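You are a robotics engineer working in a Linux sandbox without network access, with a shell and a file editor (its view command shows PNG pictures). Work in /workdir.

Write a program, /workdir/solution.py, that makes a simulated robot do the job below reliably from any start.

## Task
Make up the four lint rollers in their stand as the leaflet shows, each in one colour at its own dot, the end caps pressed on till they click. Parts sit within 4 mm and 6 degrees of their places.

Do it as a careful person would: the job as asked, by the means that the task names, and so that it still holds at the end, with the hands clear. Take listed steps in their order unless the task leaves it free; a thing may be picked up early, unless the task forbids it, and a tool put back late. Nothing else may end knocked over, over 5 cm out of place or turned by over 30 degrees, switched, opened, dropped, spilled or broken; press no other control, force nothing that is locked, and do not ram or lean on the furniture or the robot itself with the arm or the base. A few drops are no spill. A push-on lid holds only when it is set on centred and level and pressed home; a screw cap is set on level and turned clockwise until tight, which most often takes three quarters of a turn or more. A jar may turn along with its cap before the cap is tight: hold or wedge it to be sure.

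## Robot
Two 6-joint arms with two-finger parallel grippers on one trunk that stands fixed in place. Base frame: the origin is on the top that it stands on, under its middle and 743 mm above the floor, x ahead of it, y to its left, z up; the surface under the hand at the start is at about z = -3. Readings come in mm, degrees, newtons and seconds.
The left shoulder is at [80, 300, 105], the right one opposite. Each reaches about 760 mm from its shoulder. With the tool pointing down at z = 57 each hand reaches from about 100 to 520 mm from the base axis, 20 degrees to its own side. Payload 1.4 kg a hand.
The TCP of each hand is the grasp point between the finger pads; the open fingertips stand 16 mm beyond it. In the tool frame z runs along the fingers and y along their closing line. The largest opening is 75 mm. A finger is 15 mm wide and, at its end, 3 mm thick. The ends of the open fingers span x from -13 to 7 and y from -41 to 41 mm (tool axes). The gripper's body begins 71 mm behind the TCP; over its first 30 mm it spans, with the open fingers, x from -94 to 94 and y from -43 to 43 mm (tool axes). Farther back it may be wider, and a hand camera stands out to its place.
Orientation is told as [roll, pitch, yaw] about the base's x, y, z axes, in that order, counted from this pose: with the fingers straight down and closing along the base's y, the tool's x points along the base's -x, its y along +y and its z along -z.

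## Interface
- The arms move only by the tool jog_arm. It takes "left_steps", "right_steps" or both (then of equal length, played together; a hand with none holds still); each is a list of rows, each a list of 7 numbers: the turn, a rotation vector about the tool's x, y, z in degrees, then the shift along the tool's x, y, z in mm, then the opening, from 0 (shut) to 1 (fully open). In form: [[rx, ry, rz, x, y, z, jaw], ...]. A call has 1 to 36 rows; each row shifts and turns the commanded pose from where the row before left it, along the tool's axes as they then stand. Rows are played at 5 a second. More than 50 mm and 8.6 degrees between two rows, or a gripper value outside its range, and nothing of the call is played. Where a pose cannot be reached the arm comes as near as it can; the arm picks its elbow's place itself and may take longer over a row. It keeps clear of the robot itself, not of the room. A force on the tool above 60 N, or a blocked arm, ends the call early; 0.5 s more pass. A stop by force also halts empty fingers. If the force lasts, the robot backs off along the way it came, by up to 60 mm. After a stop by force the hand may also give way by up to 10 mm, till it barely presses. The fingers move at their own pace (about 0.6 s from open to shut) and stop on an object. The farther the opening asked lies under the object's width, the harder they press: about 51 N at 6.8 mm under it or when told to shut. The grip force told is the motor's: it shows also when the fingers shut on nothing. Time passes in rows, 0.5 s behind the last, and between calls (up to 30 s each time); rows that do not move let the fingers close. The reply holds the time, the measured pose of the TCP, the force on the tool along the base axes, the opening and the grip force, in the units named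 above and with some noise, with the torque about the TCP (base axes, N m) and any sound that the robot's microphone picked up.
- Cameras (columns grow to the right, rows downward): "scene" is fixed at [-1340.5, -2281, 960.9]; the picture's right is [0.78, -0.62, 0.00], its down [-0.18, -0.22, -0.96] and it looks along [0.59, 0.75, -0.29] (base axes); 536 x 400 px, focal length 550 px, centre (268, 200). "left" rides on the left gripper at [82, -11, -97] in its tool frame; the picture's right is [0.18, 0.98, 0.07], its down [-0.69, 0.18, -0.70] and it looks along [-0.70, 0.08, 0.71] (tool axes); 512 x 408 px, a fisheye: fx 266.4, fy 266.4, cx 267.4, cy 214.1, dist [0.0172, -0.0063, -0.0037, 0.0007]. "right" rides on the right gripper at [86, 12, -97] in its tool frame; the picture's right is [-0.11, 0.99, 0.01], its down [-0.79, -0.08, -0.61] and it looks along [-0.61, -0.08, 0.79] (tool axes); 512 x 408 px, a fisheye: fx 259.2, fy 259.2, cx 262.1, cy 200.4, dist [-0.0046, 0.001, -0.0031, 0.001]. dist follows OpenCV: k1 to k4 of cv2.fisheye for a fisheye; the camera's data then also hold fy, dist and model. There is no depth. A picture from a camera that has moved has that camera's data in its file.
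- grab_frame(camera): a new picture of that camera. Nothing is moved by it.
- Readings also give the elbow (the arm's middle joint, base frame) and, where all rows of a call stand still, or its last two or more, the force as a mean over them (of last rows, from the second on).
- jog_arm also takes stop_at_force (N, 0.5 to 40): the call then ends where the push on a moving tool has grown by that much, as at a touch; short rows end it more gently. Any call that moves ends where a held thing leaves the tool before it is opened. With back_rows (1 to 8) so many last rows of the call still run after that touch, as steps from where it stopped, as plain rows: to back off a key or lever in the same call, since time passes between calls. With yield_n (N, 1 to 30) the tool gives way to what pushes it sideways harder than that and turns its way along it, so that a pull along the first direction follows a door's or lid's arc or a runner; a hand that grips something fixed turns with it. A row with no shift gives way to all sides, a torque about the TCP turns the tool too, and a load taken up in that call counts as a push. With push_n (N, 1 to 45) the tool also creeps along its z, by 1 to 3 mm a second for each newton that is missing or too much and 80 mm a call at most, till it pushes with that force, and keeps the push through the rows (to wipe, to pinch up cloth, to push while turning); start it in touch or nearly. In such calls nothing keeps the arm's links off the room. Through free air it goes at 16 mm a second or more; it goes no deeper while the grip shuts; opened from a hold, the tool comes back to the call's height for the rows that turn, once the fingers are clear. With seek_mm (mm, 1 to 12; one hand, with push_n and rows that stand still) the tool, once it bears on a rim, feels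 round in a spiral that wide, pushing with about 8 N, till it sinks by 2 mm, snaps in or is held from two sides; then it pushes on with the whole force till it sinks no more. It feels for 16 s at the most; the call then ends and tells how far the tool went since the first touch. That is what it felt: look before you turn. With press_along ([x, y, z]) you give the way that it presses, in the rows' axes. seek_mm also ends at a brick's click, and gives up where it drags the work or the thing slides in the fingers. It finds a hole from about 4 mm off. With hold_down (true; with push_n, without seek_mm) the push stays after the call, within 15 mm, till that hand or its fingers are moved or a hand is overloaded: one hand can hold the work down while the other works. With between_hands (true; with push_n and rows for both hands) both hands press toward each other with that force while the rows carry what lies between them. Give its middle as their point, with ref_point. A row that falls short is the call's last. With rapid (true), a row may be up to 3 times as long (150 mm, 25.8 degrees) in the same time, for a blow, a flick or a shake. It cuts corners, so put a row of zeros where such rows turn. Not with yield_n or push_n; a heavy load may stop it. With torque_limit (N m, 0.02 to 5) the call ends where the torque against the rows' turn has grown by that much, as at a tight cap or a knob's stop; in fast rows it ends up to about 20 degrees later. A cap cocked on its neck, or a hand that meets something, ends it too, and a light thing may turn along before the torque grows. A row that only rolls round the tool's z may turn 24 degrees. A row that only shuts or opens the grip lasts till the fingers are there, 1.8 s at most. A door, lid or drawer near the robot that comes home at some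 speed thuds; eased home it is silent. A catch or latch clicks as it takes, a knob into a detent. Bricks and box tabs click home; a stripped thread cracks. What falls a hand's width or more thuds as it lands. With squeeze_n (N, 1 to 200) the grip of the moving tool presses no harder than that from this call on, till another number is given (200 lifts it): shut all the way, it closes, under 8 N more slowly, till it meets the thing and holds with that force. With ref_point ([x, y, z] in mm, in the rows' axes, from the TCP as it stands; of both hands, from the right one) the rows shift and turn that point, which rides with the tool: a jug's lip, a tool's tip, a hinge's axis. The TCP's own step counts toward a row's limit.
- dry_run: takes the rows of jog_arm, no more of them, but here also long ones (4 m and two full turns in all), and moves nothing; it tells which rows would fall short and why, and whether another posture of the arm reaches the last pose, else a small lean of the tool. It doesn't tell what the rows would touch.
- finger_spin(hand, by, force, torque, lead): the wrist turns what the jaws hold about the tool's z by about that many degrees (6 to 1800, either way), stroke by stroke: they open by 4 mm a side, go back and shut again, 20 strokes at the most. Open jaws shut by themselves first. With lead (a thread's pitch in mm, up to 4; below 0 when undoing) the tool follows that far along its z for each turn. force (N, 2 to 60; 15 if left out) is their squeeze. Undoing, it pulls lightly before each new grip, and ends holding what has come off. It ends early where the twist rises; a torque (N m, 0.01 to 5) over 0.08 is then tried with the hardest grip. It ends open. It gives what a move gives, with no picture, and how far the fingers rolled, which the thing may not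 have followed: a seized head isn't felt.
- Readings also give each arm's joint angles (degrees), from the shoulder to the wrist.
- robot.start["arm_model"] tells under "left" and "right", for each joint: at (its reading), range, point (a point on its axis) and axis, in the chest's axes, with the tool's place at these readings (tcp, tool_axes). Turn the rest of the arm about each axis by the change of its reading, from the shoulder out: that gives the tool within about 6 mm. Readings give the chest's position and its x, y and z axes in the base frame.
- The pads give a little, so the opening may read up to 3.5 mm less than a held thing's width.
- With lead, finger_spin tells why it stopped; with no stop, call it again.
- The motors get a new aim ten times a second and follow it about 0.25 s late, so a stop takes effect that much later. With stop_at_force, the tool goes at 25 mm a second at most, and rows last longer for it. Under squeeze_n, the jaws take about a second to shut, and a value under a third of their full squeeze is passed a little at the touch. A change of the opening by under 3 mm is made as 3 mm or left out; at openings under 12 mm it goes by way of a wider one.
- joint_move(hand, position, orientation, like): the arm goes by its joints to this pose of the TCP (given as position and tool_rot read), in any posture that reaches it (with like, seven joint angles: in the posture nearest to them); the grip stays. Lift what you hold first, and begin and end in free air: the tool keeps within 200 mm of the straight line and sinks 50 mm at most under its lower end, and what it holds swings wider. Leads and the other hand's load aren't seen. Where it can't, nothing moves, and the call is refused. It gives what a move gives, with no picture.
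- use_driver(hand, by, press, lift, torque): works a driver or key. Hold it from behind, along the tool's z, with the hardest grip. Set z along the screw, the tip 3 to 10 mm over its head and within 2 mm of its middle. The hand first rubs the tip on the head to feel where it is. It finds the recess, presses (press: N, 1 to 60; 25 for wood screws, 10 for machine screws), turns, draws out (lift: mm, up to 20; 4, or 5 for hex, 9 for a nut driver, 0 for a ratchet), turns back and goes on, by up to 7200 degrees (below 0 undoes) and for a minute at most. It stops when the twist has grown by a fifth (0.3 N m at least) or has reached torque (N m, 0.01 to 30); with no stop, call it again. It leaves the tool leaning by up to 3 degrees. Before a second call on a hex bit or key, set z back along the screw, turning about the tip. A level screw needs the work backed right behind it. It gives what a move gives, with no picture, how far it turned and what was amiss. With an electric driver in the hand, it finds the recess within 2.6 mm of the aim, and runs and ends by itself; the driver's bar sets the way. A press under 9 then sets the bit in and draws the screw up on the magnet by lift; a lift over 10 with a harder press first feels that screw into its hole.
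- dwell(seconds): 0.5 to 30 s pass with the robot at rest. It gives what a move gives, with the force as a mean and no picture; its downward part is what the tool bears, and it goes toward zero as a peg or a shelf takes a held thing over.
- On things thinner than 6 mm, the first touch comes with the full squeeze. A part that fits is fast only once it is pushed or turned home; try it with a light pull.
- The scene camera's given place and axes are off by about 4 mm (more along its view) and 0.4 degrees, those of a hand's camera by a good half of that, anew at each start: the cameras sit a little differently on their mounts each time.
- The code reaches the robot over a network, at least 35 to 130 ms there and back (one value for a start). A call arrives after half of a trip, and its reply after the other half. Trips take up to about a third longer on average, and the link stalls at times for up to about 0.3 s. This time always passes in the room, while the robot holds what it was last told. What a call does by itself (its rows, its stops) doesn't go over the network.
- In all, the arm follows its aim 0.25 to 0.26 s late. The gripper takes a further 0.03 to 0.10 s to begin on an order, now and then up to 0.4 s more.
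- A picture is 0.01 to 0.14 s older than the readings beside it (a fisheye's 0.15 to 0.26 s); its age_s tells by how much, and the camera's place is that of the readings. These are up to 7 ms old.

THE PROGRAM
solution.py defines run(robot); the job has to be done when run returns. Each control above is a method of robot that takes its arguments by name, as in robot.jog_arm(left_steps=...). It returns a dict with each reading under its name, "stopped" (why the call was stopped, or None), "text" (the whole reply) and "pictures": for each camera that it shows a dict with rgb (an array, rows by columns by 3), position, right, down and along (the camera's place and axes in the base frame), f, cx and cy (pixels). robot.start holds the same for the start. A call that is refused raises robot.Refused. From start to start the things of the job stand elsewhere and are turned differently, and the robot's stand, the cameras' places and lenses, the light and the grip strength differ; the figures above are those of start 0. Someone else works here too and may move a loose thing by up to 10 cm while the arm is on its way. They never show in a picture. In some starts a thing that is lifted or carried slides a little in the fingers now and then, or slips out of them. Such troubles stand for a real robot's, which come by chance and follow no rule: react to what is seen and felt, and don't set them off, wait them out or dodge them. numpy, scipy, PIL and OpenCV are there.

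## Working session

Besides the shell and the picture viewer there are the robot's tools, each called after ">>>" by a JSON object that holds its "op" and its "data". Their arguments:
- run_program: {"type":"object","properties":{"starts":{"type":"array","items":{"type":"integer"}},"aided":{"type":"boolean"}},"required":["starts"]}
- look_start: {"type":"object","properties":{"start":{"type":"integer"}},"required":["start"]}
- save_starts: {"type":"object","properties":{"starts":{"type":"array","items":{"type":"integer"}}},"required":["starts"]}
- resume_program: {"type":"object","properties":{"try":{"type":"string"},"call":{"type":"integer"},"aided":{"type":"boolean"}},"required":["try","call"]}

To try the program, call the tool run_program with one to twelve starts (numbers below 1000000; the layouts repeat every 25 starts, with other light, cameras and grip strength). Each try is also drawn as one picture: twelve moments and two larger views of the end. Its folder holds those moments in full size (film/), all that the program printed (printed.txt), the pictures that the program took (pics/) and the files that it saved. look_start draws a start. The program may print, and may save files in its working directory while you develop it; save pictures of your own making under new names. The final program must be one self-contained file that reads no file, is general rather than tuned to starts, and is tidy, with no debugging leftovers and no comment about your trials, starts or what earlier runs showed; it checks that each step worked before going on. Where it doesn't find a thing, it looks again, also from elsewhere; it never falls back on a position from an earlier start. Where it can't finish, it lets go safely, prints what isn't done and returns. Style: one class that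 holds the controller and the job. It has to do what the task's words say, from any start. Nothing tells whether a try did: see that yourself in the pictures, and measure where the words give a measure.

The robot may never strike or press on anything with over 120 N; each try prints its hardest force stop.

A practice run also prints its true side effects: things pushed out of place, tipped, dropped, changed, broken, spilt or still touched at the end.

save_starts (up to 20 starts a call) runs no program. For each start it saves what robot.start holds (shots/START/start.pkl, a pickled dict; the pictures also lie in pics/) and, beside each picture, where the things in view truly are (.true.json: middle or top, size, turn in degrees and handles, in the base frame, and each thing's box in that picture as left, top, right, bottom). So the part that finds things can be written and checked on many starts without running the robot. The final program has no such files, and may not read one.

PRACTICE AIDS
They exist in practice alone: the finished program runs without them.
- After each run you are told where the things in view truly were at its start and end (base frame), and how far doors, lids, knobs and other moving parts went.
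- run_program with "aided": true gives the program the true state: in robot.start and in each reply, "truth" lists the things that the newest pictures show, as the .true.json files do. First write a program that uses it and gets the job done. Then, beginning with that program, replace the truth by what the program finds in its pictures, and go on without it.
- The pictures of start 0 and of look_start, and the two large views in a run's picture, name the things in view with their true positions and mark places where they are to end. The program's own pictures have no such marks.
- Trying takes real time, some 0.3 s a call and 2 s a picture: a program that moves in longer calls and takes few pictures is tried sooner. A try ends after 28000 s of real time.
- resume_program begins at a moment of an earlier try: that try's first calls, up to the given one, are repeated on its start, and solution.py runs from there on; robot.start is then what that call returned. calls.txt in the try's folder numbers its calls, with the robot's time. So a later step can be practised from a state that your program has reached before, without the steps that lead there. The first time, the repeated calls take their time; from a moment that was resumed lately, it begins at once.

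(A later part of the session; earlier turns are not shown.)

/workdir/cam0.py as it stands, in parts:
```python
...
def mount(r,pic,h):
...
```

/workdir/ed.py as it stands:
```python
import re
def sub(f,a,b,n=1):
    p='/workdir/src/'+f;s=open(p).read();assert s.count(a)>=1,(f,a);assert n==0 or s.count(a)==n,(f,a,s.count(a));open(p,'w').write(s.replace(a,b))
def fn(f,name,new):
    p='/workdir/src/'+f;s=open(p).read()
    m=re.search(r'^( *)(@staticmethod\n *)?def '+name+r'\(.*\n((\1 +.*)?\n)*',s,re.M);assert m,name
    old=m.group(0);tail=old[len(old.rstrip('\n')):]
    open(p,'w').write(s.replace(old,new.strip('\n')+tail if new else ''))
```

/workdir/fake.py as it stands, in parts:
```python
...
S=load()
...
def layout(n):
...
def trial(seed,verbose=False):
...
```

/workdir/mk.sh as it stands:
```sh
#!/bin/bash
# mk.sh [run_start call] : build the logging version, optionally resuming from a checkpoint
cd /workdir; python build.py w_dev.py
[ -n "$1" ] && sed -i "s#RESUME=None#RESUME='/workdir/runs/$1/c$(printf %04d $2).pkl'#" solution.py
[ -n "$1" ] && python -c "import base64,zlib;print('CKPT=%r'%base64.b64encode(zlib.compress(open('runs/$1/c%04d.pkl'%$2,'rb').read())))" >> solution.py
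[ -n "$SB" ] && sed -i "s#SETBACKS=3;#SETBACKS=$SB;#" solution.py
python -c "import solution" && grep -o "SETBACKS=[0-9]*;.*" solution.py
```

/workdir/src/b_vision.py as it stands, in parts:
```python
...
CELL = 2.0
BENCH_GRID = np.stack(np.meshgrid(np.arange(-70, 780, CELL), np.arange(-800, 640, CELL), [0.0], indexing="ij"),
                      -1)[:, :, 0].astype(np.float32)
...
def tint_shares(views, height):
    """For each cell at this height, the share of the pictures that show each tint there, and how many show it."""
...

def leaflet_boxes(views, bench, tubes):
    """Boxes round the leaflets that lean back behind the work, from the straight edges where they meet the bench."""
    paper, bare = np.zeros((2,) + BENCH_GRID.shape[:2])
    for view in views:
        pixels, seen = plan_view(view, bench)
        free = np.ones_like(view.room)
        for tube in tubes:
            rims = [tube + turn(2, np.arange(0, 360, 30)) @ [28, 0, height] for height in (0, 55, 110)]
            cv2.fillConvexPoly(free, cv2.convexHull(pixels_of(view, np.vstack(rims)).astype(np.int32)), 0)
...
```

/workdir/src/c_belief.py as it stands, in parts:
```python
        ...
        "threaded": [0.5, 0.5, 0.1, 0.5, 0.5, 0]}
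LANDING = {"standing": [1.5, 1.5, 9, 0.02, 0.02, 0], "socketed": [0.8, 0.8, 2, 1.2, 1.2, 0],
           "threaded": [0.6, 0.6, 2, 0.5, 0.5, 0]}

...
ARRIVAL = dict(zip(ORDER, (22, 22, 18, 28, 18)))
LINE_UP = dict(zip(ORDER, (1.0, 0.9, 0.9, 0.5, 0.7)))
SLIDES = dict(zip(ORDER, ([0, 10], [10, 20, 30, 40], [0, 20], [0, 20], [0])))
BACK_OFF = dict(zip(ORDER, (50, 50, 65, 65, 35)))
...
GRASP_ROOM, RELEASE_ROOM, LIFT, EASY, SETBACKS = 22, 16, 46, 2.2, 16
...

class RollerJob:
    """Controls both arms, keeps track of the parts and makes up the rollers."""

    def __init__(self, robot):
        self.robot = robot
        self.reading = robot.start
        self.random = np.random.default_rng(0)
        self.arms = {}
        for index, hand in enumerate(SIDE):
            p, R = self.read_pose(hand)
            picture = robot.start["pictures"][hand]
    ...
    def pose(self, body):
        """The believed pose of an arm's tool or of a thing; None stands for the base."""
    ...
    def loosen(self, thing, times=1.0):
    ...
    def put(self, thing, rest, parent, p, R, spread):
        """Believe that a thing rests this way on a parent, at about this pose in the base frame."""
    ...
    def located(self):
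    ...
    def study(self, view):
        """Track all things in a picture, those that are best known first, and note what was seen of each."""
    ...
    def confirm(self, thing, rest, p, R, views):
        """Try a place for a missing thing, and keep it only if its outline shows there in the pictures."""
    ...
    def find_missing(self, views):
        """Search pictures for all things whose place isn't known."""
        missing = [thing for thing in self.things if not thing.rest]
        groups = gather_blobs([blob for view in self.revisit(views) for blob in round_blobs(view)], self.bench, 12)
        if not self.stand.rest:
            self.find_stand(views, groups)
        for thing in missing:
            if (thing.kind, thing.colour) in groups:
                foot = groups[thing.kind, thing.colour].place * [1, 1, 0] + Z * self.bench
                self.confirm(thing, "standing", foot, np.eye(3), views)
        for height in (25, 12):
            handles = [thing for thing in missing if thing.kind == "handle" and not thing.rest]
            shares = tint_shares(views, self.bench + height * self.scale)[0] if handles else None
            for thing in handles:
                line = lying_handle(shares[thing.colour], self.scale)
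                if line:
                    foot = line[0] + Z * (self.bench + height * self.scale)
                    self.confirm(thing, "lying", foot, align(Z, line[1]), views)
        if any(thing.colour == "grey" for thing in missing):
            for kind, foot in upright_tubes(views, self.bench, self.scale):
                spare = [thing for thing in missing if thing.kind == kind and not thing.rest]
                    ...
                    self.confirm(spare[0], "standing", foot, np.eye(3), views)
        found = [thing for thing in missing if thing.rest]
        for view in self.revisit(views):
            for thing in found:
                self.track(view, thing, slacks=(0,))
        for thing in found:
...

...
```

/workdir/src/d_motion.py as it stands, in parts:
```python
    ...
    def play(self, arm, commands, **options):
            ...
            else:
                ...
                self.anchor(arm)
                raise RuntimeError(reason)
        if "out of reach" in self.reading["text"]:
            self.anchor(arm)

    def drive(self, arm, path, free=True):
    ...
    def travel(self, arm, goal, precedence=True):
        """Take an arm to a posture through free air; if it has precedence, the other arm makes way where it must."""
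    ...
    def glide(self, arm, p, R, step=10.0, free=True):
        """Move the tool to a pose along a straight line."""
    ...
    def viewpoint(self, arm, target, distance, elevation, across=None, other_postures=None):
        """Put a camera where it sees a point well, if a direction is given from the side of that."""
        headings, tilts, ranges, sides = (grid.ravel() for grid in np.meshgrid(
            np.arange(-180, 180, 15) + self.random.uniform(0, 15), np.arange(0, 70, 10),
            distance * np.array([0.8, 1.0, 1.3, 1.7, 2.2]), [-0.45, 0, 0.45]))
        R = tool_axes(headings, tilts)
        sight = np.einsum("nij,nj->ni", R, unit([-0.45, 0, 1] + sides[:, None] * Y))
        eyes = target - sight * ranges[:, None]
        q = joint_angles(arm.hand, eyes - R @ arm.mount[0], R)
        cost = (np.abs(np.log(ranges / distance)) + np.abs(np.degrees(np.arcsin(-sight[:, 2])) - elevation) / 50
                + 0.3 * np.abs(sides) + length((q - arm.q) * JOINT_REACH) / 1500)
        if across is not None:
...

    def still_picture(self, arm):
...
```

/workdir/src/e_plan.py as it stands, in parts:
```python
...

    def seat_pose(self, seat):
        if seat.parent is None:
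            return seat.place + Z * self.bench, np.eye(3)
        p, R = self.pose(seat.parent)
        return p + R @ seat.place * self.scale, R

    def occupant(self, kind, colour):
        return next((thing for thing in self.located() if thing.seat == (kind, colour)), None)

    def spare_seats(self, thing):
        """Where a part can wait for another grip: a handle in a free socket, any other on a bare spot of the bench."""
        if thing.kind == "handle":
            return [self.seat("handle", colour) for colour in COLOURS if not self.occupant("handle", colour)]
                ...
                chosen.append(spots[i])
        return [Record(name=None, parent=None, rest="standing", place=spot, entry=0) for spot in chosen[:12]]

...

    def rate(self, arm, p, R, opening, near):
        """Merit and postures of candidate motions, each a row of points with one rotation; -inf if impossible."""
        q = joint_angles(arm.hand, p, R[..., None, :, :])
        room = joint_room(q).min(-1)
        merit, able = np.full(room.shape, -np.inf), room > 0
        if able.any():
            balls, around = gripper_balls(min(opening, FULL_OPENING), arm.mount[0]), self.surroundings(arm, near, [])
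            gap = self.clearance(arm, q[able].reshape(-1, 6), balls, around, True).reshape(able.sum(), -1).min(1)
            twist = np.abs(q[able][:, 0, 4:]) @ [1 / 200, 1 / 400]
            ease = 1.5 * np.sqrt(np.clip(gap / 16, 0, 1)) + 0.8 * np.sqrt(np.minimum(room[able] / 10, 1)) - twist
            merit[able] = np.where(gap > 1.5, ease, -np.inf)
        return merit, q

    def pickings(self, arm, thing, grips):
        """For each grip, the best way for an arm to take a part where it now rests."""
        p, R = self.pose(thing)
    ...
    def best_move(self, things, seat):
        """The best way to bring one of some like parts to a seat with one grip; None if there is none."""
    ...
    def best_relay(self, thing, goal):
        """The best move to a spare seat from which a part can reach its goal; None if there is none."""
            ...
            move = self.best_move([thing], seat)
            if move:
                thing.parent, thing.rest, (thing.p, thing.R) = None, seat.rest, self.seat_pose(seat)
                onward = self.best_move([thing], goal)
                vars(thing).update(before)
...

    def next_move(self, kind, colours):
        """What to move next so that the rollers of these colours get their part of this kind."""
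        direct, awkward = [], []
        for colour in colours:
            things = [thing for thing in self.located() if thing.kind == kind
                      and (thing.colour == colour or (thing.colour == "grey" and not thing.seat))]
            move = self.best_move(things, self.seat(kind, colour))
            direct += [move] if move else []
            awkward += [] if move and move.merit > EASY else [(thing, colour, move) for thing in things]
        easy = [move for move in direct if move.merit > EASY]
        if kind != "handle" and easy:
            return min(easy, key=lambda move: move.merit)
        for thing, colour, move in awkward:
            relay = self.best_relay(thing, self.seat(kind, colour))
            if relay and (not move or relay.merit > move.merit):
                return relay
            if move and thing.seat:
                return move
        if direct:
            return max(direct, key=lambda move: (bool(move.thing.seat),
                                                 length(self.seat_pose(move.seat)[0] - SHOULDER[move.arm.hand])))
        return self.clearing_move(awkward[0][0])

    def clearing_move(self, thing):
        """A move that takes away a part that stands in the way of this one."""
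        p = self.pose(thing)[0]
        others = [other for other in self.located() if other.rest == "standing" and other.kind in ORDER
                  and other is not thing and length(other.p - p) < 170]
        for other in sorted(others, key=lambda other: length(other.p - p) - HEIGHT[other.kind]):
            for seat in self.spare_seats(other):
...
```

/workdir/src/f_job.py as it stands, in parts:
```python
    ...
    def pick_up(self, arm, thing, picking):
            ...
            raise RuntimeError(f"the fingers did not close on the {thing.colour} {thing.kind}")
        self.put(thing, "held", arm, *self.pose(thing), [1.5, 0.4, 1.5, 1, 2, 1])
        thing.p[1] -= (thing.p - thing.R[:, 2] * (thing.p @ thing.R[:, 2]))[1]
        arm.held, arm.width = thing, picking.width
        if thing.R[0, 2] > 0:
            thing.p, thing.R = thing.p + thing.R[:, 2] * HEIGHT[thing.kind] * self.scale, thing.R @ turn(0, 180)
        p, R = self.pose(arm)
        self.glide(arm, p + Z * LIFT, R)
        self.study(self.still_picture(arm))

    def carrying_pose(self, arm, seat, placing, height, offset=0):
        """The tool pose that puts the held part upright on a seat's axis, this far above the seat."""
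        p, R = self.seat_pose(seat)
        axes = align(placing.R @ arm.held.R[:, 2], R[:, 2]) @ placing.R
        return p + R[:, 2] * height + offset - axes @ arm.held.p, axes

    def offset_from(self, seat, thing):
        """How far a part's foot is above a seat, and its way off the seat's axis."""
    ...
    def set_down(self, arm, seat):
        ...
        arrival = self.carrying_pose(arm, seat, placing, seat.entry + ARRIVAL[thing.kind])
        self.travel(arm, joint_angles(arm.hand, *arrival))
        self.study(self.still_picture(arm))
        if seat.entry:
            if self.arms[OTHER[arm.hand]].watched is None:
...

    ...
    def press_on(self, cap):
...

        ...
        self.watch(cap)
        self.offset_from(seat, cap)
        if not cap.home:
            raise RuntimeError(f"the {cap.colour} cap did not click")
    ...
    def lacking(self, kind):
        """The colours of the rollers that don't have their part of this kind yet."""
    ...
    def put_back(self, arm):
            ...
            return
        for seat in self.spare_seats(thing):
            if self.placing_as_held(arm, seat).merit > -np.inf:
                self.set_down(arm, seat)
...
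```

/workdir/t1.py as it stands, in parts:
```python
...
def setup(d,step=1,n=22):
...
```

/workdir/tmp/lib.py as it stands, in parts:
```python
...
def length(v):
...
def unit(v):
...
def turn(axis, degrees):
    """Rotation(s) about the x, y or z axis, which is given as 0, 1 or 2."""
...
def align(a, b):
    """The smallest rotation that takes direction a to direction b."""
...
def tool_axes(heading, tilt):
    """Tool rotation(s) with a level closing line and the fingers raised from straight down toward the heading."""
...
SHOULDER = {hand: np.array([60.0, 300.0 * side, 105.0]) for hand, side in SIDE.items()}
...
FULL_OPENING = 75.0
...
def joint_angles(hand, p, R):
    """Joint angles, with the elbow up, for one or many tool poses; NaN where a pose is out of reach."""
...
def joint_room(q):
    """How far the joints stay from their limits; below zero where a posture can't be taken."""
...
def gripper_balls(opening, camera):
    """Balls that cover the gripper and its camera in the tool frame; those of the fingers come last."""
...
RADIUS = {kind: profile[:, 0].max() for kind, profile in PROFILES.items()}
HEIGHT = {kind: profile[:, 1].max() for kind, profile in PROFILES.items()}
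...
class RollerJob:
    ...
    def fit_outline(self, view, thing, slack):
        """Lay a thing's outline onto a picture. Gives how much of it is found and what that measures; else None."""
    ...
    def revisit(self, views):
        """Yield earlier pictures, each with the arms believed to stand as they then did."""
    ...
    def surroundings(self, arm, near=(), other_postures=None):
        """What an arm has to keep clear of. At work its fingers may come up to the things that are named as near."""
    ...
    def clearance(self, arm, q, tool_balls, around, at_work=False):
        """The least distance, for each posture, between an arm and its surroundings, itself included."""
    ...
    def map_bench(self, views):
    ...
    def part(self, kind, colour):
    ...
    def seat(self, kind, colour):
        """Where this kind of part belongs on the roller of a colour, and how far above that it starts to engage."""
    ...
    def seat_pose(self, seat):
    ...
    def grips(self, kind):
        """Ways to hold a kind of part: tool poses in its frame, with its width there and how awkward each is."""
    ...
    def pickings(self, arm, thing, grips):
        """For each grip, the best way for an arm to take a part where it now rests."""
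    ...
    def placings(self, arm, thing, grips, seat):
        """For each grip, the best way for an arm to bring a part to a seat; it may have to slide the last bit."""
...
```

View /workdir/tmp/a.png

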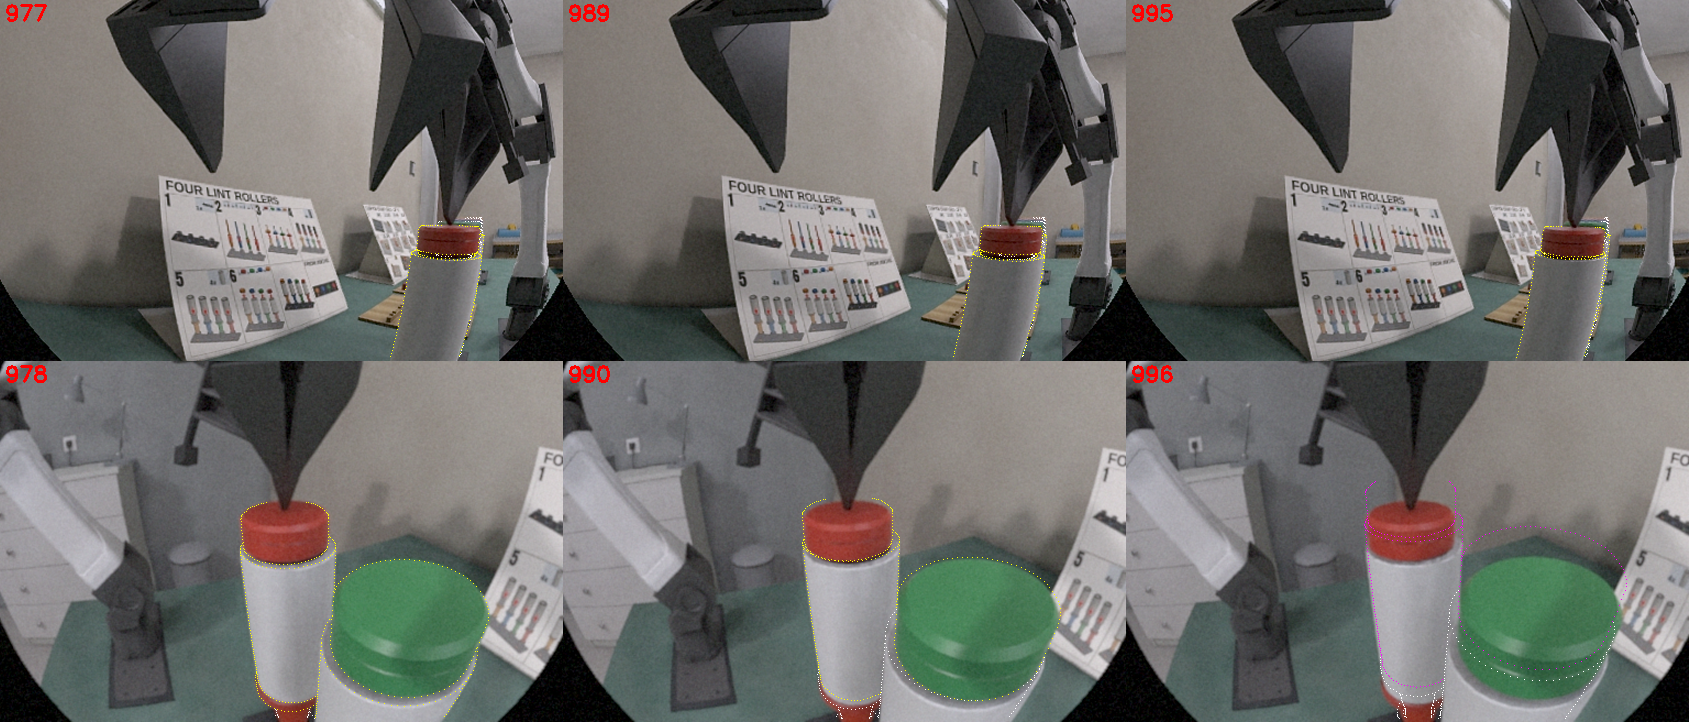

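```bash
cd /workdir && export OMP_NUM_THREADS=1 && python - <<'EOF'
from ed import *
sub('f_job.py','''        self.offset_from(seat, cap)
''','')
sub('c_belief.py','([0, 10], [10, 20, 30, 40], [0, 20], [0, 20], [0])','([0, 10, 16], [10, 20, 30, 40, 50], [0, 20, 40], [0, 20, 40], [0])')
EOF
cat > t9.py <<'EOF'
from fake import *
j=trial(int(sys.argv[1]));kind=next((k for k in S.ORDER if j.lacking(k)),None)
if kind:
  for c in j.lacking(kind):
    t=j.part(kind,c) if kind not in('core','refill') else [x for x in j.things if x.kind==kind and not x.seat][0];seat=j.seat(kind,c);g=j.grips(kind);print(c,j.pose(t)[0].round(),t.seat,j.seat_pose(seat)[0].round())
    if t.rest=='held': continue
    for a in j.arms.values():
        f=lambda L:' '.join('%.1f'%x.merit if x.merit>-9 else '-' for x in L)
        print(' ',a.hand,'pick',f(j.pickings(a,t,g)),'| place',f(j.placings(a,t,g,seat)))
EOF
(for n in 0 6 9; do timeout 180 python t9.py $n; done > tmp/o1 2>&1 &  for n in 10 18; do timeout 180 python t9.py $n; done > tmp/o2 2>&1; wait); cat tmp/o1 tmp/o2 | sed 's/- /-/g'
```

```text
0 41s 738 3465 | *r2.4 *r2.0 l3.2 l4.5 r4.0 r2.6 | l2.2 l2.6 r2.9 r0.5 | l2.7 r3.6 l4.1 r3.9 | l2.8 l3.7 l4.1 l4.4 | l4.3 l4.6 l4.6 *l2.5 r3.5
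6 16s 303 1423 | *r2.2 *r2.0 l3.0 l3.9 *r2.1 l3.6 r3.0 | r2.8 r2.8 FAIL neither arm can bring the red ring to its place @next_move,clearing_move
red [ 297. -260.   -3.] None [ 170. -222.  100.]
  left pick -----1.1 2.1 1.9 | place --------
  right pick 1.8 1.8 1.9 1.9 2.0 2.0 1.6 0.6 | place --------
blue [259. 207.  -3.] None [ 157. -300.  100.]
  left pick 1.9 1.9 2.0 2.0 2.0 2.1 2.0 1.8 | place --------
  right pick ---1.6 1.8 1.3 --| place --------
9 8s 266 1269 | *r2.1 r4.3 r3.2 r3.4 r2.4 | l3.0 l3.3 r3.4 FAIL neither arm can bring the orange ring to its place @next_move,clearing_move
orange [ 172. -284.   -3.] None [ 303. -206.  104.]
  left pick --------| place --------
  right pick --------| place ----0.1 0.5 0.7 0.8 1.5
10 39s 726 3512 | *r0.5 l4.5 r3.4 r3.3 r3.8 | r2.6 l2.9 *l2.4 l3.4 *r2.0 r3.1 | l4.2 r4.2 r4.4 l4.4 | r3.8 l4.0 r4.2 l4.4 | r4.3 l4.4 l4.5 r4.6
18 31s 714 3323 | *r2.3 *r2.1 l3.3 l4.1 r3.9 r2.7 | r2.3 r2.7 r3.0 l3.5 | l3.2 l3.9 r4.2 r3.7 | l3.3 l4.0 l4.2 l3.5 | l3.5 l4.5 r4.6 l4.6
```

```bash
cd /workdir && export OMP_NUM_THREADS=1 && cat > t10.py <<'EOF'
from fake import *
for n in range(20):
    if n==3: continue
    T=layout(n);s=[t for t in T if 'stand' in t['name']][0];print(n,s['centre'][:2],[v for k,v in s.items() if 'turn' in k or 'yaw' in k],end='; ')
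j=trial(6);kind='ring'
for c in j.lacking(kind):
    t=j.part(kind,c);seat=j.seat(kind,c);p,R=j.seat_pose(seat)
    for a in j.arms.values():
      around=j.surroundings(a,[t.slot,seat.parent.slot],[]);balls=S.gripper_balls(65,a.mount[0])
      for lean in (0,10,20,30,40,45,50,60,70):
        out=[]
        for hd in range(-180,180,10):
            Rt=S.tool_axes(hd,lean);pts=p+np.array([[0,0,z] for z in (50,95,142)])+2*S.Z-Rt@S.FINGERTIPS
            q=S.joint_angles(a.hand,pts,Rt);room=S.joint_room(q).min()
            if room>-5: out.append('%d:%d/%d'%(hd,room,j.clearance(a,q,balls,around,True).min()))
        if out: print(c,a.hand,lean,*out)
EOF
timeout 100 python t10.py
```

```text
0 [207.0, -141.0] [-95.0]; 1 [211.0, -31.0] [89.0]; 2 [275.0, -114.0] [-90.0]; 4 [279.0, -98.0] [-93.0]; 5 [260.0, -114.0] [-90.0]; 6 [185.0, -184.0] [-99.0]; 7 [199.0, -76.0] [124.0]; 8 [279.0, -134.0] [-95.0]; 9 [277.0, -86.0] [-82.0]; 10 [248.0, -102.0] [-91.0]; 11 [249.0, -116.0] [-96.0]; 12 [271.0, -114.0] [-91.0]; 13 [180.0, -80.0] [118.0]; 14 [251.0, -141.0] [-89.0]; 15 [211.0, -145.0] [94.0]; 16 [185.0, -58.0] [95.0]; 17 [251.0, 57.0] [-83.0]; 18 [198.0, -112.0] [-96.0]; 19 [213.0, -155.0] [-92.0]; 6 16s 303 1423 | *r2.2 *r2.0 l3.0 l3.9 *r2.1 l3.6 r3.0 | r2.8 r2.8 FAIL neither arm can bring the red ring to its place @next_move,clearing_move
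red left 45 -90:-3/3 -80:3/-1 -70:1/0
red left 50 -110:1/-9 -100:17/-8 -90:24/-3 -80:26/-10 -70:25/-6 -60:20/-2 -50:10/-7
red left 60 -120:23/-19 -110:37/-14 -100:44/-19 -90:49/-11 -80:50/-21 -70:50/-8 -60:46/-11 -50:40/-10 -40:30/0 -30:8/12
red left 70 -130:17/-8 -120:27/-12 -110:37/-12 -100:49/-18 -90:60/-10 -80:57/-13 -70:53/-5 -60:49/-18 -50:42/-8 -40:31/4 -30:21/14 -20:7/12
red right 30 30:-4/8 40:-4/9
red right 40 20:-1/0 30:2/0 40:2/0 50:0/1
red right 45 20:0/0 30:5/-4 40:5/-8 50:0/-4
red right 50 20:-3/0 30:7/-7 40:8/-16 50:-2/-10
blue left 60 -100:6/-19 -90:16/-11 -80:18/-21 -70:15/-8 -60:3/-11
blue left 70 -120:15/-12 -110:31/-12 -100:39/-18 -90:44/-10 -80:45/-13 -70:43/-5 -60:38/-18 -50:29/-8 -40:11/1
blue right 40 0:-3/-4
blue right 45 0:0/-7
```

```bash
cd /workdir && export OMP_NUM_THREADS=1 && python - <<'EOF'
from ed import *
# cramped motions stay possible at a high price
fn('e_plan.py','rate','''
    def rate(self, arm, p, R, opening, near):
        """Merit and postures of candidate motions, each a row of points with one rotation; -inf if impossible."""
        q = joint_angles(arm.hand, p, R[..., None, :, :])
        room = joint_room(q).min(-1)
        merit, able = np.full(room.shape, -np.inf), room > -2
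        if able.any():
            balls, around = gripper_balls(min(opening, FULL_OPENING), arm.mount[0]), self.surroundings(arm, near, [])
            gap = self.clearance(arm, q[able].reshape(-1, 6), balls, around, True).reshape(able.sum(), -1).min(1)
            twist = np.abs(q[able][:, 0, 4:]) @ [1 / 200, 1 / 400]
            ease = 1.5 * np.sqrt(np.clip(gap / 16, 0, 1)) + 0.8 * np.sqrt(np.clip(room[able] / 10, 0, 1)) - twist
            cramped = np.maximum(3 - gap, 0) + np.maximum(1 - room[able], 0)
            merit[able] = np.where(gap > -2, ease - cramped, -np.inf)
        return merit, q
''')
fn('e_plan.py','seat_pose','''
    def seat_pose(self, seat):
        if seat.parent is None:
            return seat.place + Z * self.bench, seat.axes
        p, R = self.pose(seat.parent)
        return p + R @ seat.place * self.scale, R

    def present_seat(self, thing):
        if thing.seat:
            return self.seat(*thing.seat)
        return Record(name=None, parent=None, rest=thing.rest, place=thing.p - Z * self.bench, axes=thing.R, entry=0)
''')
sub('e_plan.py','''        return [Record(name=None, parent=None, rest="standing", place=spot, entry=0) for spot in chosen[:12]]''',
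'''        return [Record(name=None, parent=None, rest="standing", place=spot, axes=np.eye(3), entry=0)
                for spot in chosen[:12]]''')
fn('e_plan.py','next_move','''
    def next_move(self, kind, colours):
        """What to move next so that the rollers of these colours get their part of this kind."""
        direct, awkward = [], []
        for colour in colours:
            things = [thing for thing in self.located() if thing.kind == kind
                      and (thing.colour == colour or (thing.colour == "grey" and not thing.seat))]
            move = self.best_move(things, self.seat(kind, colour))
            direct += [move] if move else []
            awkward += [] if move and move.merit > EASY else [(thing, colour, move) for thing in things]
        easy = [move for move in direct if move.merit > EASY]
        if kind != "handle" and easy:
            return min(easy, key=lambda move: move.merit)
        for thing, colour, move in awkward:
            relay = self.best_relay(thing, self.seat(kind, colour))
            if relay and (not move or relay.merit > move.merit):
                return relay
            if move and thing.seat:
                return move
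        fair = [move for move in direct if move.merit > 0]
        if fair:
            return max(fair, key=lambda move: (bool(move.thing.seat),
                                               length(self.seat_pose(move.seat)[0] - SHOULDER[move.arm.hand])))
        for thing, colour, move in awkward:
            move = (not move or move.picking.merit < 0) and self.clearing_move(thing) or move
            if move:
                return move
        raise RuntimeError(f"neither arm can bring the {thing.colour} {kind} to its place")
''')
sub('e_plan.py','''"""A move that takes away a part that stands in the way of this one."""''','''"""A move that takes away a part that stands in the way of this one; None if there is none."""''')
sub('e_plan.py','''                if move:
                    return move
        raise RuntimeError(f"neither arm can bring the {thing.colour} {thing.kind} to its place")''','''                if move and move.merit > 0:
                    return move
        return None''')
sub('f_job.py','''        self.put(thing, "held", arm, *self.pose(thing), [1.5, 0.4, 1.5, 1, 2, 1])
        thing.p[1] -= (thing.p - thing.R[:, 2] * (thing.p @ thing.R[:, 2]))[1]
        arm.held, arm.width = thing, picking.width
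        if thing.R[0, 2] > 0:
            thing.p, thing.R = thing.p + thing.R[:, 2] * HEIGHT[thing.kind] * self.scale, thing.R @ turn(0, 180)
''','''        if picking.R[2, 0] > 0:
            thing.p, thing.R = thing.p + thing.R[:, 2] * HEIGHT[thing.kind] * self.scale, thing.R @ turn(0, 180)
        arm.held, arm.width, arm.origin = thing, picking.width, self.present_seat(thing)
        self.put(thing, "held", arm, *self.pose(thing), [1.5, 0.4, 1.5, 1, 2, 1])
        thing.p[1] -= (thing.p - thing.R[:, 2] * (thing.p @ thing.R[:, 2]))[1]
''')
sub('f_job.py','''        self.glide(arm, p + Z * LIFT, R)
        self.study(self.still_picture(arm))
''','''        self.glide(arm, p + Z * LIFT, R)
        self.check_hold(arm)

    def check_hold(self, arm):
        """Measure how a part sits in the fingers, where it may have slid."""
        for times in (0.5, 3, 6):
            self.loosen(arm.held, times)
            if self.study(self.still_picture(arm)).seen[arm.held.slot]:
                break
''')
sub('f_job.py','''        self.travel(arm, joint_angles(arm.hand, *arrival))
        self.study(self.still_picture(arm))
''','''        self.travel(arm, joint_angles(arm.hand, *arrival))
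        self.check_hold(arm)
''')
sub('d_motion.py','''                raise RuntimeError(reason)
''','''                raise RuntimeError(reason)
        if arm.held and arm.opening < arm.width - 6:
            raise RuntimeError(f"the {arm.held.colour} {arm.held.kind} has slipped out of the fingers")
''')
sub('c_belief.py','''LANDING = {"standing": [1.5, 1.5, 9, 0.02, 0.02, 0], "socketed": [0.8, 0.8, 2, 1.2, 1.2, 0],
           "threaded": [0.6, 0.6, 2, 0.5, 0.5, 0]}''','''LANDING = {"standing": [1.5, 1.5, 9, 0.02, 0.02, 0], "lying": [3, 3, 2, 1.5, 1.5, 2],
           "socketed": [0.8, 0.8, 2, 1.2, 1.2, 0], "threaded": [0.6, 0.6, 2, 0.5, 0.5, 0]}''')
sub('c_belief.py','(1.0, 0.9, 0.9, 0.5, 0.7)','(1.2, 1.1, 1.1, 0.7, 0.9)')
sub('f_job.py','for seat in self.spare_seats(thing):\n            if self.placing_as_held','for seat in [arm.origin] + self.spare_seats(thing):\n            if self.placing_as_held')
sub('b_vision.py','''def leaflet_boxes(''','''def lying_tubes(views, kind, bench, scale):
    """Likely feet and directions of a core or refill that has fallen over, best first: grey patches of its size."""
    radius, half = RADIUS[kind] * scale, HEIGHT[kind] * scale / 2
    shares, seen = tint_shares(views, bench + radius)
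    grey = np.where(seen > 0, shares["grey"] ** 2, 0.5).astype(np.float32)
    frames, scores = turn(2, np.arange(0, 180, 6)), []
    for frame in frames:
        along, across = np.abs(np.tensordot(frame[:2, :2].T, np.mgrid[-35:36, -35:36] * CELL, 1))
        outside = np.maximum(along - half, across - radius)
        body, border = outside < 0, np.abs(outside - 6) < 4
        scores.append(cv2.filter2D(grey, -1, body / body.sum() - border / border.sum()))
    score, heading = np.max(scores, 0), np.argmax(scores, 0)
    cells = map(tuple, np.argwhere((score > 0.3) & (score == cv2.dilate(score, np.ones((15, 15))))))
    return [(BENCH_GRID[cell] + Z * (bench + radius) - half * frames[heading[cell], :, 0], frames[heading[cell], :, 0])
            for cell in sorted(cells, key=lambda cell: -score[cell])[:6]]


def leaflet_boxes(''')
sub('c_belief.py','''        found = [thing for thing in missing if thing.rest]
''','''        for thing in missing:
            for foot, axis in [] if thing.rest or thing.colour != "grey" else lying_tubes(
                    views, thing.kind, self.bench, self.scale):
                if self.confirm(thing, "lying", foot, align(Z, axis), views):
                    break
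        found = [thing for thing in missing if thing.rest]
''')
sub('d_motion.py','''        headings, tilts, ranges, sides = (grid.ravel() for grid in np.meshgrid(
            np.arange(-180, 180, 15) + self.random.uniform(0, 15), np.arange(0, 70, 10),
            distance * np.array([0.8, 1.0, 1.3, 1.7, 2.2]), [-0.45, 0, 0.45]))
        R = tool_axes(headings, tilts)
        sight = np.einsum("nij,nj->ni", R, unit([-0.45, 0, 1] + sides[:, None] * Y))
''','''        headings, tilts, ranges, glances = (grid.ravel() for grid in np.meshgrid(
            np.arange(-180, 180, 15) + self.random.uniform(0, 15), np.arange(0, 70, 10),
            distance * np.array([0.8, 1.0, 1.3, 1.7, 2.2]), range(len(GLANCES))))
        R = tool_axes(headings, tilts)
        sight = np.einsum("nij,nj->ni", R, GLANCES[glances])
''')
sub('d_motion.py','0.3 * np.abs(sides)','np.array([0, 0.14, 0.14, 0.5])[glances]')
sub('c_belief.py','''

class RollerJob''','''
# Directions in the tool frame in which a hand camera sees past its own fingers.
GLANCES = unit(np.array([[-0.45, 0, 1], [-0.45, -0.45, 1], [-0.45, 0.45, 1], [-0.9, 0, 1]]))


class RollerJob''')
EOF
(for n in 0 2 4; do timeout 180 python fake.py $n 99999 2>/dev/null; done > tmp/o1 2>&1 &  for n in 5 7 8; do timeout 180 python fake.py $n 99999 2>/dev/null; done > tmp/o2 2>&1; wait); cat tmp/o1 tmp/o2; SB=5 ./mk.sh; timeout 100 python t1.py runs/005_start2
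```

```text
0 43s 724 3414 | *r2.4 *r2.0 l3.2 l4.5 r4.0 r2.6 | l2.2 l2.6 r2.9 r0.2 | l2.7 r3.6 l4.1 r3.9 | l2.8 l3.7 l4.1 l4.4 | l4.3 l4.6 l4.6 *l1.6 r2.6
2 52s 721 3532 | *r2.5 l4.5 *r2.3 l4.5 r3.5 r2.9 | r2.6 r2.7 r3.0 r3.1 | r4.2 r4.1 r4.2 l3.9 | l3.9 l4.2 r4.2 l4.4 | l4.4 l4.5 l4.6 *l2.8 r4.3
4 30s 675 3203 | r3.4 r3.3 r3.7 r2.9 | r2.7 r2.9 r3.3 *r2.3 l3.3 | r4.1 r4.1 r4.2 l4.2 | r3.7 l4.0 r3.7 l4.4 | r4.3 l4.4 r4.5 l4.6
5 42s 678 3304 | r3.4 r3.3 r3.9 r3.6 | l2.8 r3.1 r3.2 *l2.4 r3.4 | r4.2 r4.2 r3.9 l4.4 | r3.8 l4.0 r4.2 l4.4 | r4.3 l4.4 r4.5 l4.6
7 37s 677 3311 | *r1.6 l4.2 r2.8 r2.0 r2.8 | r2.9 r3.0 r3.3 r3.6 | r4.2 r4.1 r4.1 l4.3 | l3.9 r3.8 l4.2 r2.3 | l4.2 r4.3 l4.5 l4.6
8 24s 641 3009 | r3.5 r3.7 r2.4 r3.2 | r2.3 r2.9 r3.3 r3.5 | r4.1 r3.9 r3.8 l4.5 | l3.7 r3.6 l3.7 l4.0 | r4.0 l4.3 r4.6 l4.6
SETBACKS=5;RESUME=None
runs/005_start2 21s bench -2.2 scale 1.030 [('core', 'grey')]
  err mean [ 4.87 -4.71 -1.38] sd [3.59 1.72 0.56] missed [[343.0, 268.0, 51.0]]
  boxes [ 526 -909  530 -673] [ 535 -377  543   54] [ 739 -906  753  689]
```

```bash
cd /workdir && export OMP_NUM_THREADS=1 && cat > t11.py <<'EOF'
from t1 import *
def conf(self,thing,rest,p,R,views):
    spread = [3, 3, 9, 0.02, 0.02, 0] if rest == "standing" else [4, 4, 2, 1.5, 1.5, 2]
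    self.put(thing, rest, None, p, R, spread)
    fits=[self.fit_outline(view, thing, 0) for view in self.revisit(sorted(views, key=lambda view: S.length(view.p - p))[:8])]
    r=old(self,thing,rest,p,R,views);su=[f.support for f in fits if f and f.share>0.5]
    if su and 0.3<np.median(su)<0.85 or len(su)<2 and r: print('  ',thing.colour,thing.kind,rest,p.round(),r,np.array(su))
    return r
old=S.RollerJob.confirm;S.RollerJob.confirm=conf
for d in sys.argv[1:]:
    L,job,views=setup('runs/'+d);job.map_bench(views);print(d,[(x.kind,x.colour) for x in job.things if not x.rest])
EOF
timeout 300 python t11.py 005_start2 005_start1 009_start0 009_start4 017_start1
```

```text
   red ring standing [ 395. -148.   -1.] True [0.92 0.83 0.87 0.77 0.81 0.76 0.8  0.81]
   orange ring standing [ 378. -229.   -1.] True [0.81 0.82 0.71 0.78 0.75 0.58 0.72]
   blue ring standing [379. -63.  -1.] True [0.97 0.95 0.79 0.81 0.84 0.82 0.83 0.8 ]
   green handle lying [ 247. -531.   25.] True [0.9  0.76 0.82 0.8 ]
   grey core standing [594. -60.  -1.] False [0.33 0.36 0.43]
   grey core standing [594.  42.  -1.] False [0.33 0.59 0.24]
   grey core standing [410. 184.  -1.] True [0.79 0.85]
   grey core standing [590. -14.  -1.] False [0.41 0.33]
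   grey core standing [ 518. -676.   -1.] False [0.38 0.53 0.42 0.38]
   grey core standing [ 32. -12.  -1.] False [0.38 0.39 0.36 0.35]
   grey core standing [ 628. -104.   -1.] False [0.41 0.25 0.51 0.38]
   grey core standing [ 726. -140.   -1.] False [0.3  0.37 0.34 0.31]
   grey core standing [ 494. -694.   -1.] False [0.28 0.38 0.32 0.38]
   grey core standing [ 734. -114.   -1.] False [0.24 0.34 0.36 0.34]
   grey core standing [ 282. -680.   -1.] False [0.44 0.47 0.46]
   grey core standing [ 718. -300.   -1.] False [0.16 0.26 0.36 0.32 0.36 0.34]
   grey core standing [598. -36.  -1.] False [0.33 0.46 0.57]
   grey core standing [ 738. -174.   -1.] False [0.35 0.26 0.48 0.48]
   grey core standing [ 628. -124.   -1.] False [0.46 0.31 0.46 0.42]
   grey core standing [  70. -268.   -1.] False [0.59 0.4 ]
   grey core standing [  90. -264.   -1.] False [0.34 0.38 0.4  0.45 0.36]
   grey core standing [24. 26. -1.] False [0.32 0.33 0.35]
   grey core standing [ 568. -168.   -1.] False [0.5  0.32 0.33]
   grey core standing [ 620. -154.   -1.] False [0.43 0.36 0.33]
   grey core standing [ 716. -214.   -1.] False [0.1  0.24 0.26 0.35 0.45 0.41]
   grey core standing [36. 10. -1.] False [0.37 0.41]
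   grey core standing [ 774. -196.   -1.] False [0.36 0.44 0.44]
   grey core standing [634. -80.  -1.] False [0.4  0.48]
   grey core standing [ 764. -220.   -1.] False [0.32 0.27 0.31 0.5  0.32]
   grey core standing [604.  62.  -1.] False [0.28 0.33 0.3 ]
   grey core standing [ 520. -114.   -1.] False [0.31]
   grey core standing [ 764. -448.   -1.] False [0.5  0.52 0.21 0.3 ]
   grey core standing [524. -48.  -1.] False [0.38 0.41 0.57]
   grey core standing [ 624. -304.   -1.] False [0.31 0.42 0.42 0.48]
   grey core standing [  86. -244.   -1.] False [0.36 0.39 0.46 0.44 0.19]
   grey core standing [ 726. -390.   -1.] False [0.36 0.39 0.44 0.38 0.28 0.28]
   grey core standing [520. -80.  -1.] False [0.46 0.41]
   grey core standing [526.  36.  -1.] False [0.33 0.46 0.4 ]
   grey refill standing [ 2. -4. -1.] False [0.37 0.37]
   grey core standing [ 624. -278.   -1.] False [0.25 0.27 0.5  0.49]
   grey core standing [ 622. -332.   -1.] False [0.42 0.44 0.35 0.33]
   grey core standing [ 734. -368.   -1.] False [0.4  0.49 0.27 0.33]
   grey core standing [554.  48.  -1.] False [0.34 0.43 0.41]
   grey core standing [ 570. -636.   -1.] False [0.33 0.53 0.44 0.29]
   grey core standing [ 742. -268.   -1.] False [0.17 0.28 0.33 0.34 0.4  0.39]
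   grey core standing [ 702. -336.   -1.] False [0.37 0.35 0.22 0.44]
   grey core standing [520.  20.  -1.] False [0.4  0.29 0.33 0.26]
   grey core standing [634. -56.  -1.] False [0.46 0.35 0.6 ]
   grey core standing [ 726. -276.   -1.] False [0.3  0.23 0.26 0.33 0.41 0.42]
   grey core standing [ 638. -346.   -1.] False [0.43 0.23 0.45 0.3 ]
   grey core standing [548. -78.  -1.] False [0.37 0.43]
   grey core standing [ 568. -186.   -1.] False [0.35 0.32 0.39 0.38]
   grey core standing [ 108. -240.   -1.] False [0.33 0.34 0.15 0.45 0.29]
   grey core standing [778. -88.  -1.] False [0.23 0.31 0.33 0.4 ]
   grey core standing [ 746. -234.   -1.] False [0.16 0.32 0.24 0.3  0.34 0.38]
   grey core lying [ 244. -801.   18.] True [0.86 0.68 0.53 0.53]
   grey refill lying [ 240. -791.   24.] True [0.69 0.67 0.71]
005_start2 []
   orange ring standing [ 316. -207.   -3.] True [0.9  0.95 0.7  0.82 0.82 0.8  0.8  0.82]
   grey core standing [110. -58.  -3.] True [0.65 0.8  0.69 0.86 0.68 0.85]
   grey core standing [536. -32.  -3.] False [0.44 0.31 0.43]
   grey core standing [536.  12.  -3.] False [0.35 0.32 0.38 0.38]
   grey core standing [12.  6. -3.] False [0.49]
   grey core standing [534.  -6.  -3.] False [0.31 0.38 0.41]
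   grey core standing [562. -74.  -3.] False [0.34 0.35 0.48]
   grey core standing [324. 208.  -3.] True [0.85]
   grey core standing [560. -98.  -3.] False [0.41 0.41]
   grey core standing [566.  60.  -3.] False [0.34]
   grey core standing [30. -8. -3.] False [0.55 0.45 0.42 0.57]
   grey core standing [ 724. -340.   -3.] False [0.36 0.34 0.33]
   grey core standing [ 664. -420.   -3.] False [0.55]
   grey core standing [  84. -260.   -3.] False [0.52]
   grey core standing [472. -24.  -3.] False [0.33 0.36 0.36]
   grey core standing [ 750. -288.   -3.] False [0.27 0.36 0.62 0.28]
   grey core standing [ 560. -118.   -3.] False [0.31 0.43 0.37]
   grey core standing [462. -54.  -3.] False [0.29 0.38 0.31]
   grey core standing [ 706. -498.   -3.] False [0.07 0.4  0.33]
   grey core standing [418. 206.  -3.] True []
   grey refill lying [273. 240.  22.] False [0.41]
   grey refill lying [ 210. -811.   22.] False [0.42]
   grey refill lying [ 146. -823.   22.] False [0.5]
   grey refill lying [ 190. -191.   22.] False [0.78 0.57 0.6  0.53 0.56 0.41]
   grey refill lying [273. 240.  22.] False [0.38]
   grey refill lying [ 210. -811.   22.] False [0.34]
   grey refill lying [ 146. -823.   22.] False [0.45]
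   grey refill lying [ 190. -191.   22.] True [0.78 0.57 0.62 0.49 0.56 0.48]
   grey refill lying [ 210. -811.   22.] False [0.37]
   grey refill lying [ 146. -823.   22.] False [0.42]
   grey refill lying [ 190. -191.   22.] True [0.77 0.41 0.57 0.43 0.49]
005_start1 [('cap', 'red'), ('refill', 'grey')]
   orange ring standing [ 285. -281.   -4.] True [0.91 0.81 0.85]
   grey core standing [192. -98.  -4.] False [0.3  0.44 0.41]
   grey core standing [524. -52.  -4.] False [0.28 0.27 0.37 0.37 0.48 0.43]
   grey core standing [ 194. -150.   -4.] False [0.25 0.43]
   grey core standing [530.   4.  -4.] False [0.26 0.26 0.47 0.5 ]
   grey core standing [524. -94.  -4.] False [0.26 0.43 0.28 0.4  0.44 0.41]
   grey core standing [522. -70.  -4.] False [0.35 0.45 0.31 0.39 0.44 0.47]
   grey core standing [ 768. -200.   -4.] False [0.34 0.5  0.46 0.29 0.39]
   grey core standing [196. -42.  -4.] False [0.43 0.46]
   grey core standing [ 14. -14.  -4.] False [0.32 0.36 0.44 0.49]
   grey core standing [ 194. -188.   -4.] False [0.44]
   grey core standing [-4.  6. -4.] False [0.42 0.37 0.38 0.43]
   grey core standing [ 752. -238.   -4.] False [0.37 0.39 0.33 0.39 0.38 0.24 0.38 0.27]
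   grey core standing [ 430. -724.   -4.] False [0.27 0.28 0.42 0.33]
   grey core standing [ 188. -250.   -4.] False [0.48 0.47]
   grey core standing [ 482. -708.   -4.] False [0.3  0.36]
   grey core standing [776. -88.  -4.] False [0.31 0.38 0.43 0.3  0.03 0.24 0.38]
   grey core standing [ 744. -132.   -4.] False [0.35 0.27 0.38 0.2  0.44]
   grey core standing [ 472. -800.   -4.] False [0.28 0.36 0.31 0.49]
   grey core standing [ 750. -320.   -4.] False [0.41 0.34 0.32]
   grey core standing [ 760. -128.   -4.] False [0.28 0.37 0.3  0.49 0.31]
   grey core standing [ 196. -130.   -4.] False [0.3  0.42]
   grey core standing [ 774. -164.   -4.] False [0.22 0.51 0.34 0.33 0.18]
   grey core standing [ 666. -288.   -4.] False [0.37 0.39 0.3  0.4  0.37 0.47]
   grey core standing [ 578. -782.   -4.] False [0.4  0.22]
   grey core standing [130. 536.  -4.] False [0.31 0.51]
   grey core standing [ 766. -218.   -4.] False [0.37 0.48 0.39 0.19 0.33]
   grey core standing [164. 384.  -4.] False [0.43 0.26]
   grey core standing [ 482. -230.   -4.] False [0.31 0.36 0.24 0.36 0.4  0.37]
   grey core standing [ 546. -144.   -4.] False [0.24 0.23 0.41 0.42 0.41 0.39 0.43]
   grey core standing [ 530. -376.   -4.] False [0.32 0.17 0.46 0.37]
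   grey core standing [ 434. -264.   -4.] False [0.35 0.31 0.19 0.26 0.38 0.35]
   grey core standing [ 712. -268.   -4.] False [0.29 0.3  0.34 0.24 0.46 0.38 0.4 ]
   grey core standing [ 430. -170.   -4.] False [0.3  0.22 0.26 0.32 0.34 0.35 0.26]
   grey core standing [456. -58.  -4.] False [0.37 0.33 0.44 0.27 0.42 0.43]
009_start0 [('stand', 'black')]
   red ring standing [383. -51.  -4.] True [0.96 0.73 0.77 0.75 0.76]
   orange ring standing [ 357. -220.   -4.] True [0.7  0.79]
   blue ring standing [123. -44.  -4.] True [0.97 0.75 0.82]
   grey core standing [410. 102.  -4.] True [0.86 0.79 0.98 0.81]
   grey core standing [306. 226.  -4.] True [0.71 0.86]
   grey refill standing [114. 188.  -4.] True [0.92]
   grey core standing [12. -2. -4.] False [0.32 0.28 0.33 0.43]
   grey core standing [ 226. -764.   -4.] False [0.59 0.26]
   grey core standing [ 264. -764.   -4.] False [0.49 0.45]
009_start4 []
   blue ring standing [359. -37.  -3.] True [0.82 0.84 0.87 0.86 0.77 0.71 0.9 ]
   grey core standing [106. -60.  -3.] True [0.78 0.87 0.75 0.83 0.8 ]
   grey core standing [320. 208.  -3.] True [0.79 0.81 0.85 0.81 0.86]
   grey core standing [538.  66.  -3.] False [0.5  0.35 0.31 0.58 0.39]
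   grey core standing [532. -34.  -3.] False [0.24 0.3  0.4  0.42]
   grey core standing [532.   8.  -3.] False [0.32 0.33 0.43 0.51]
   grey core standing [148. 238.  -3.] True [0.96]
017_start1 []
```

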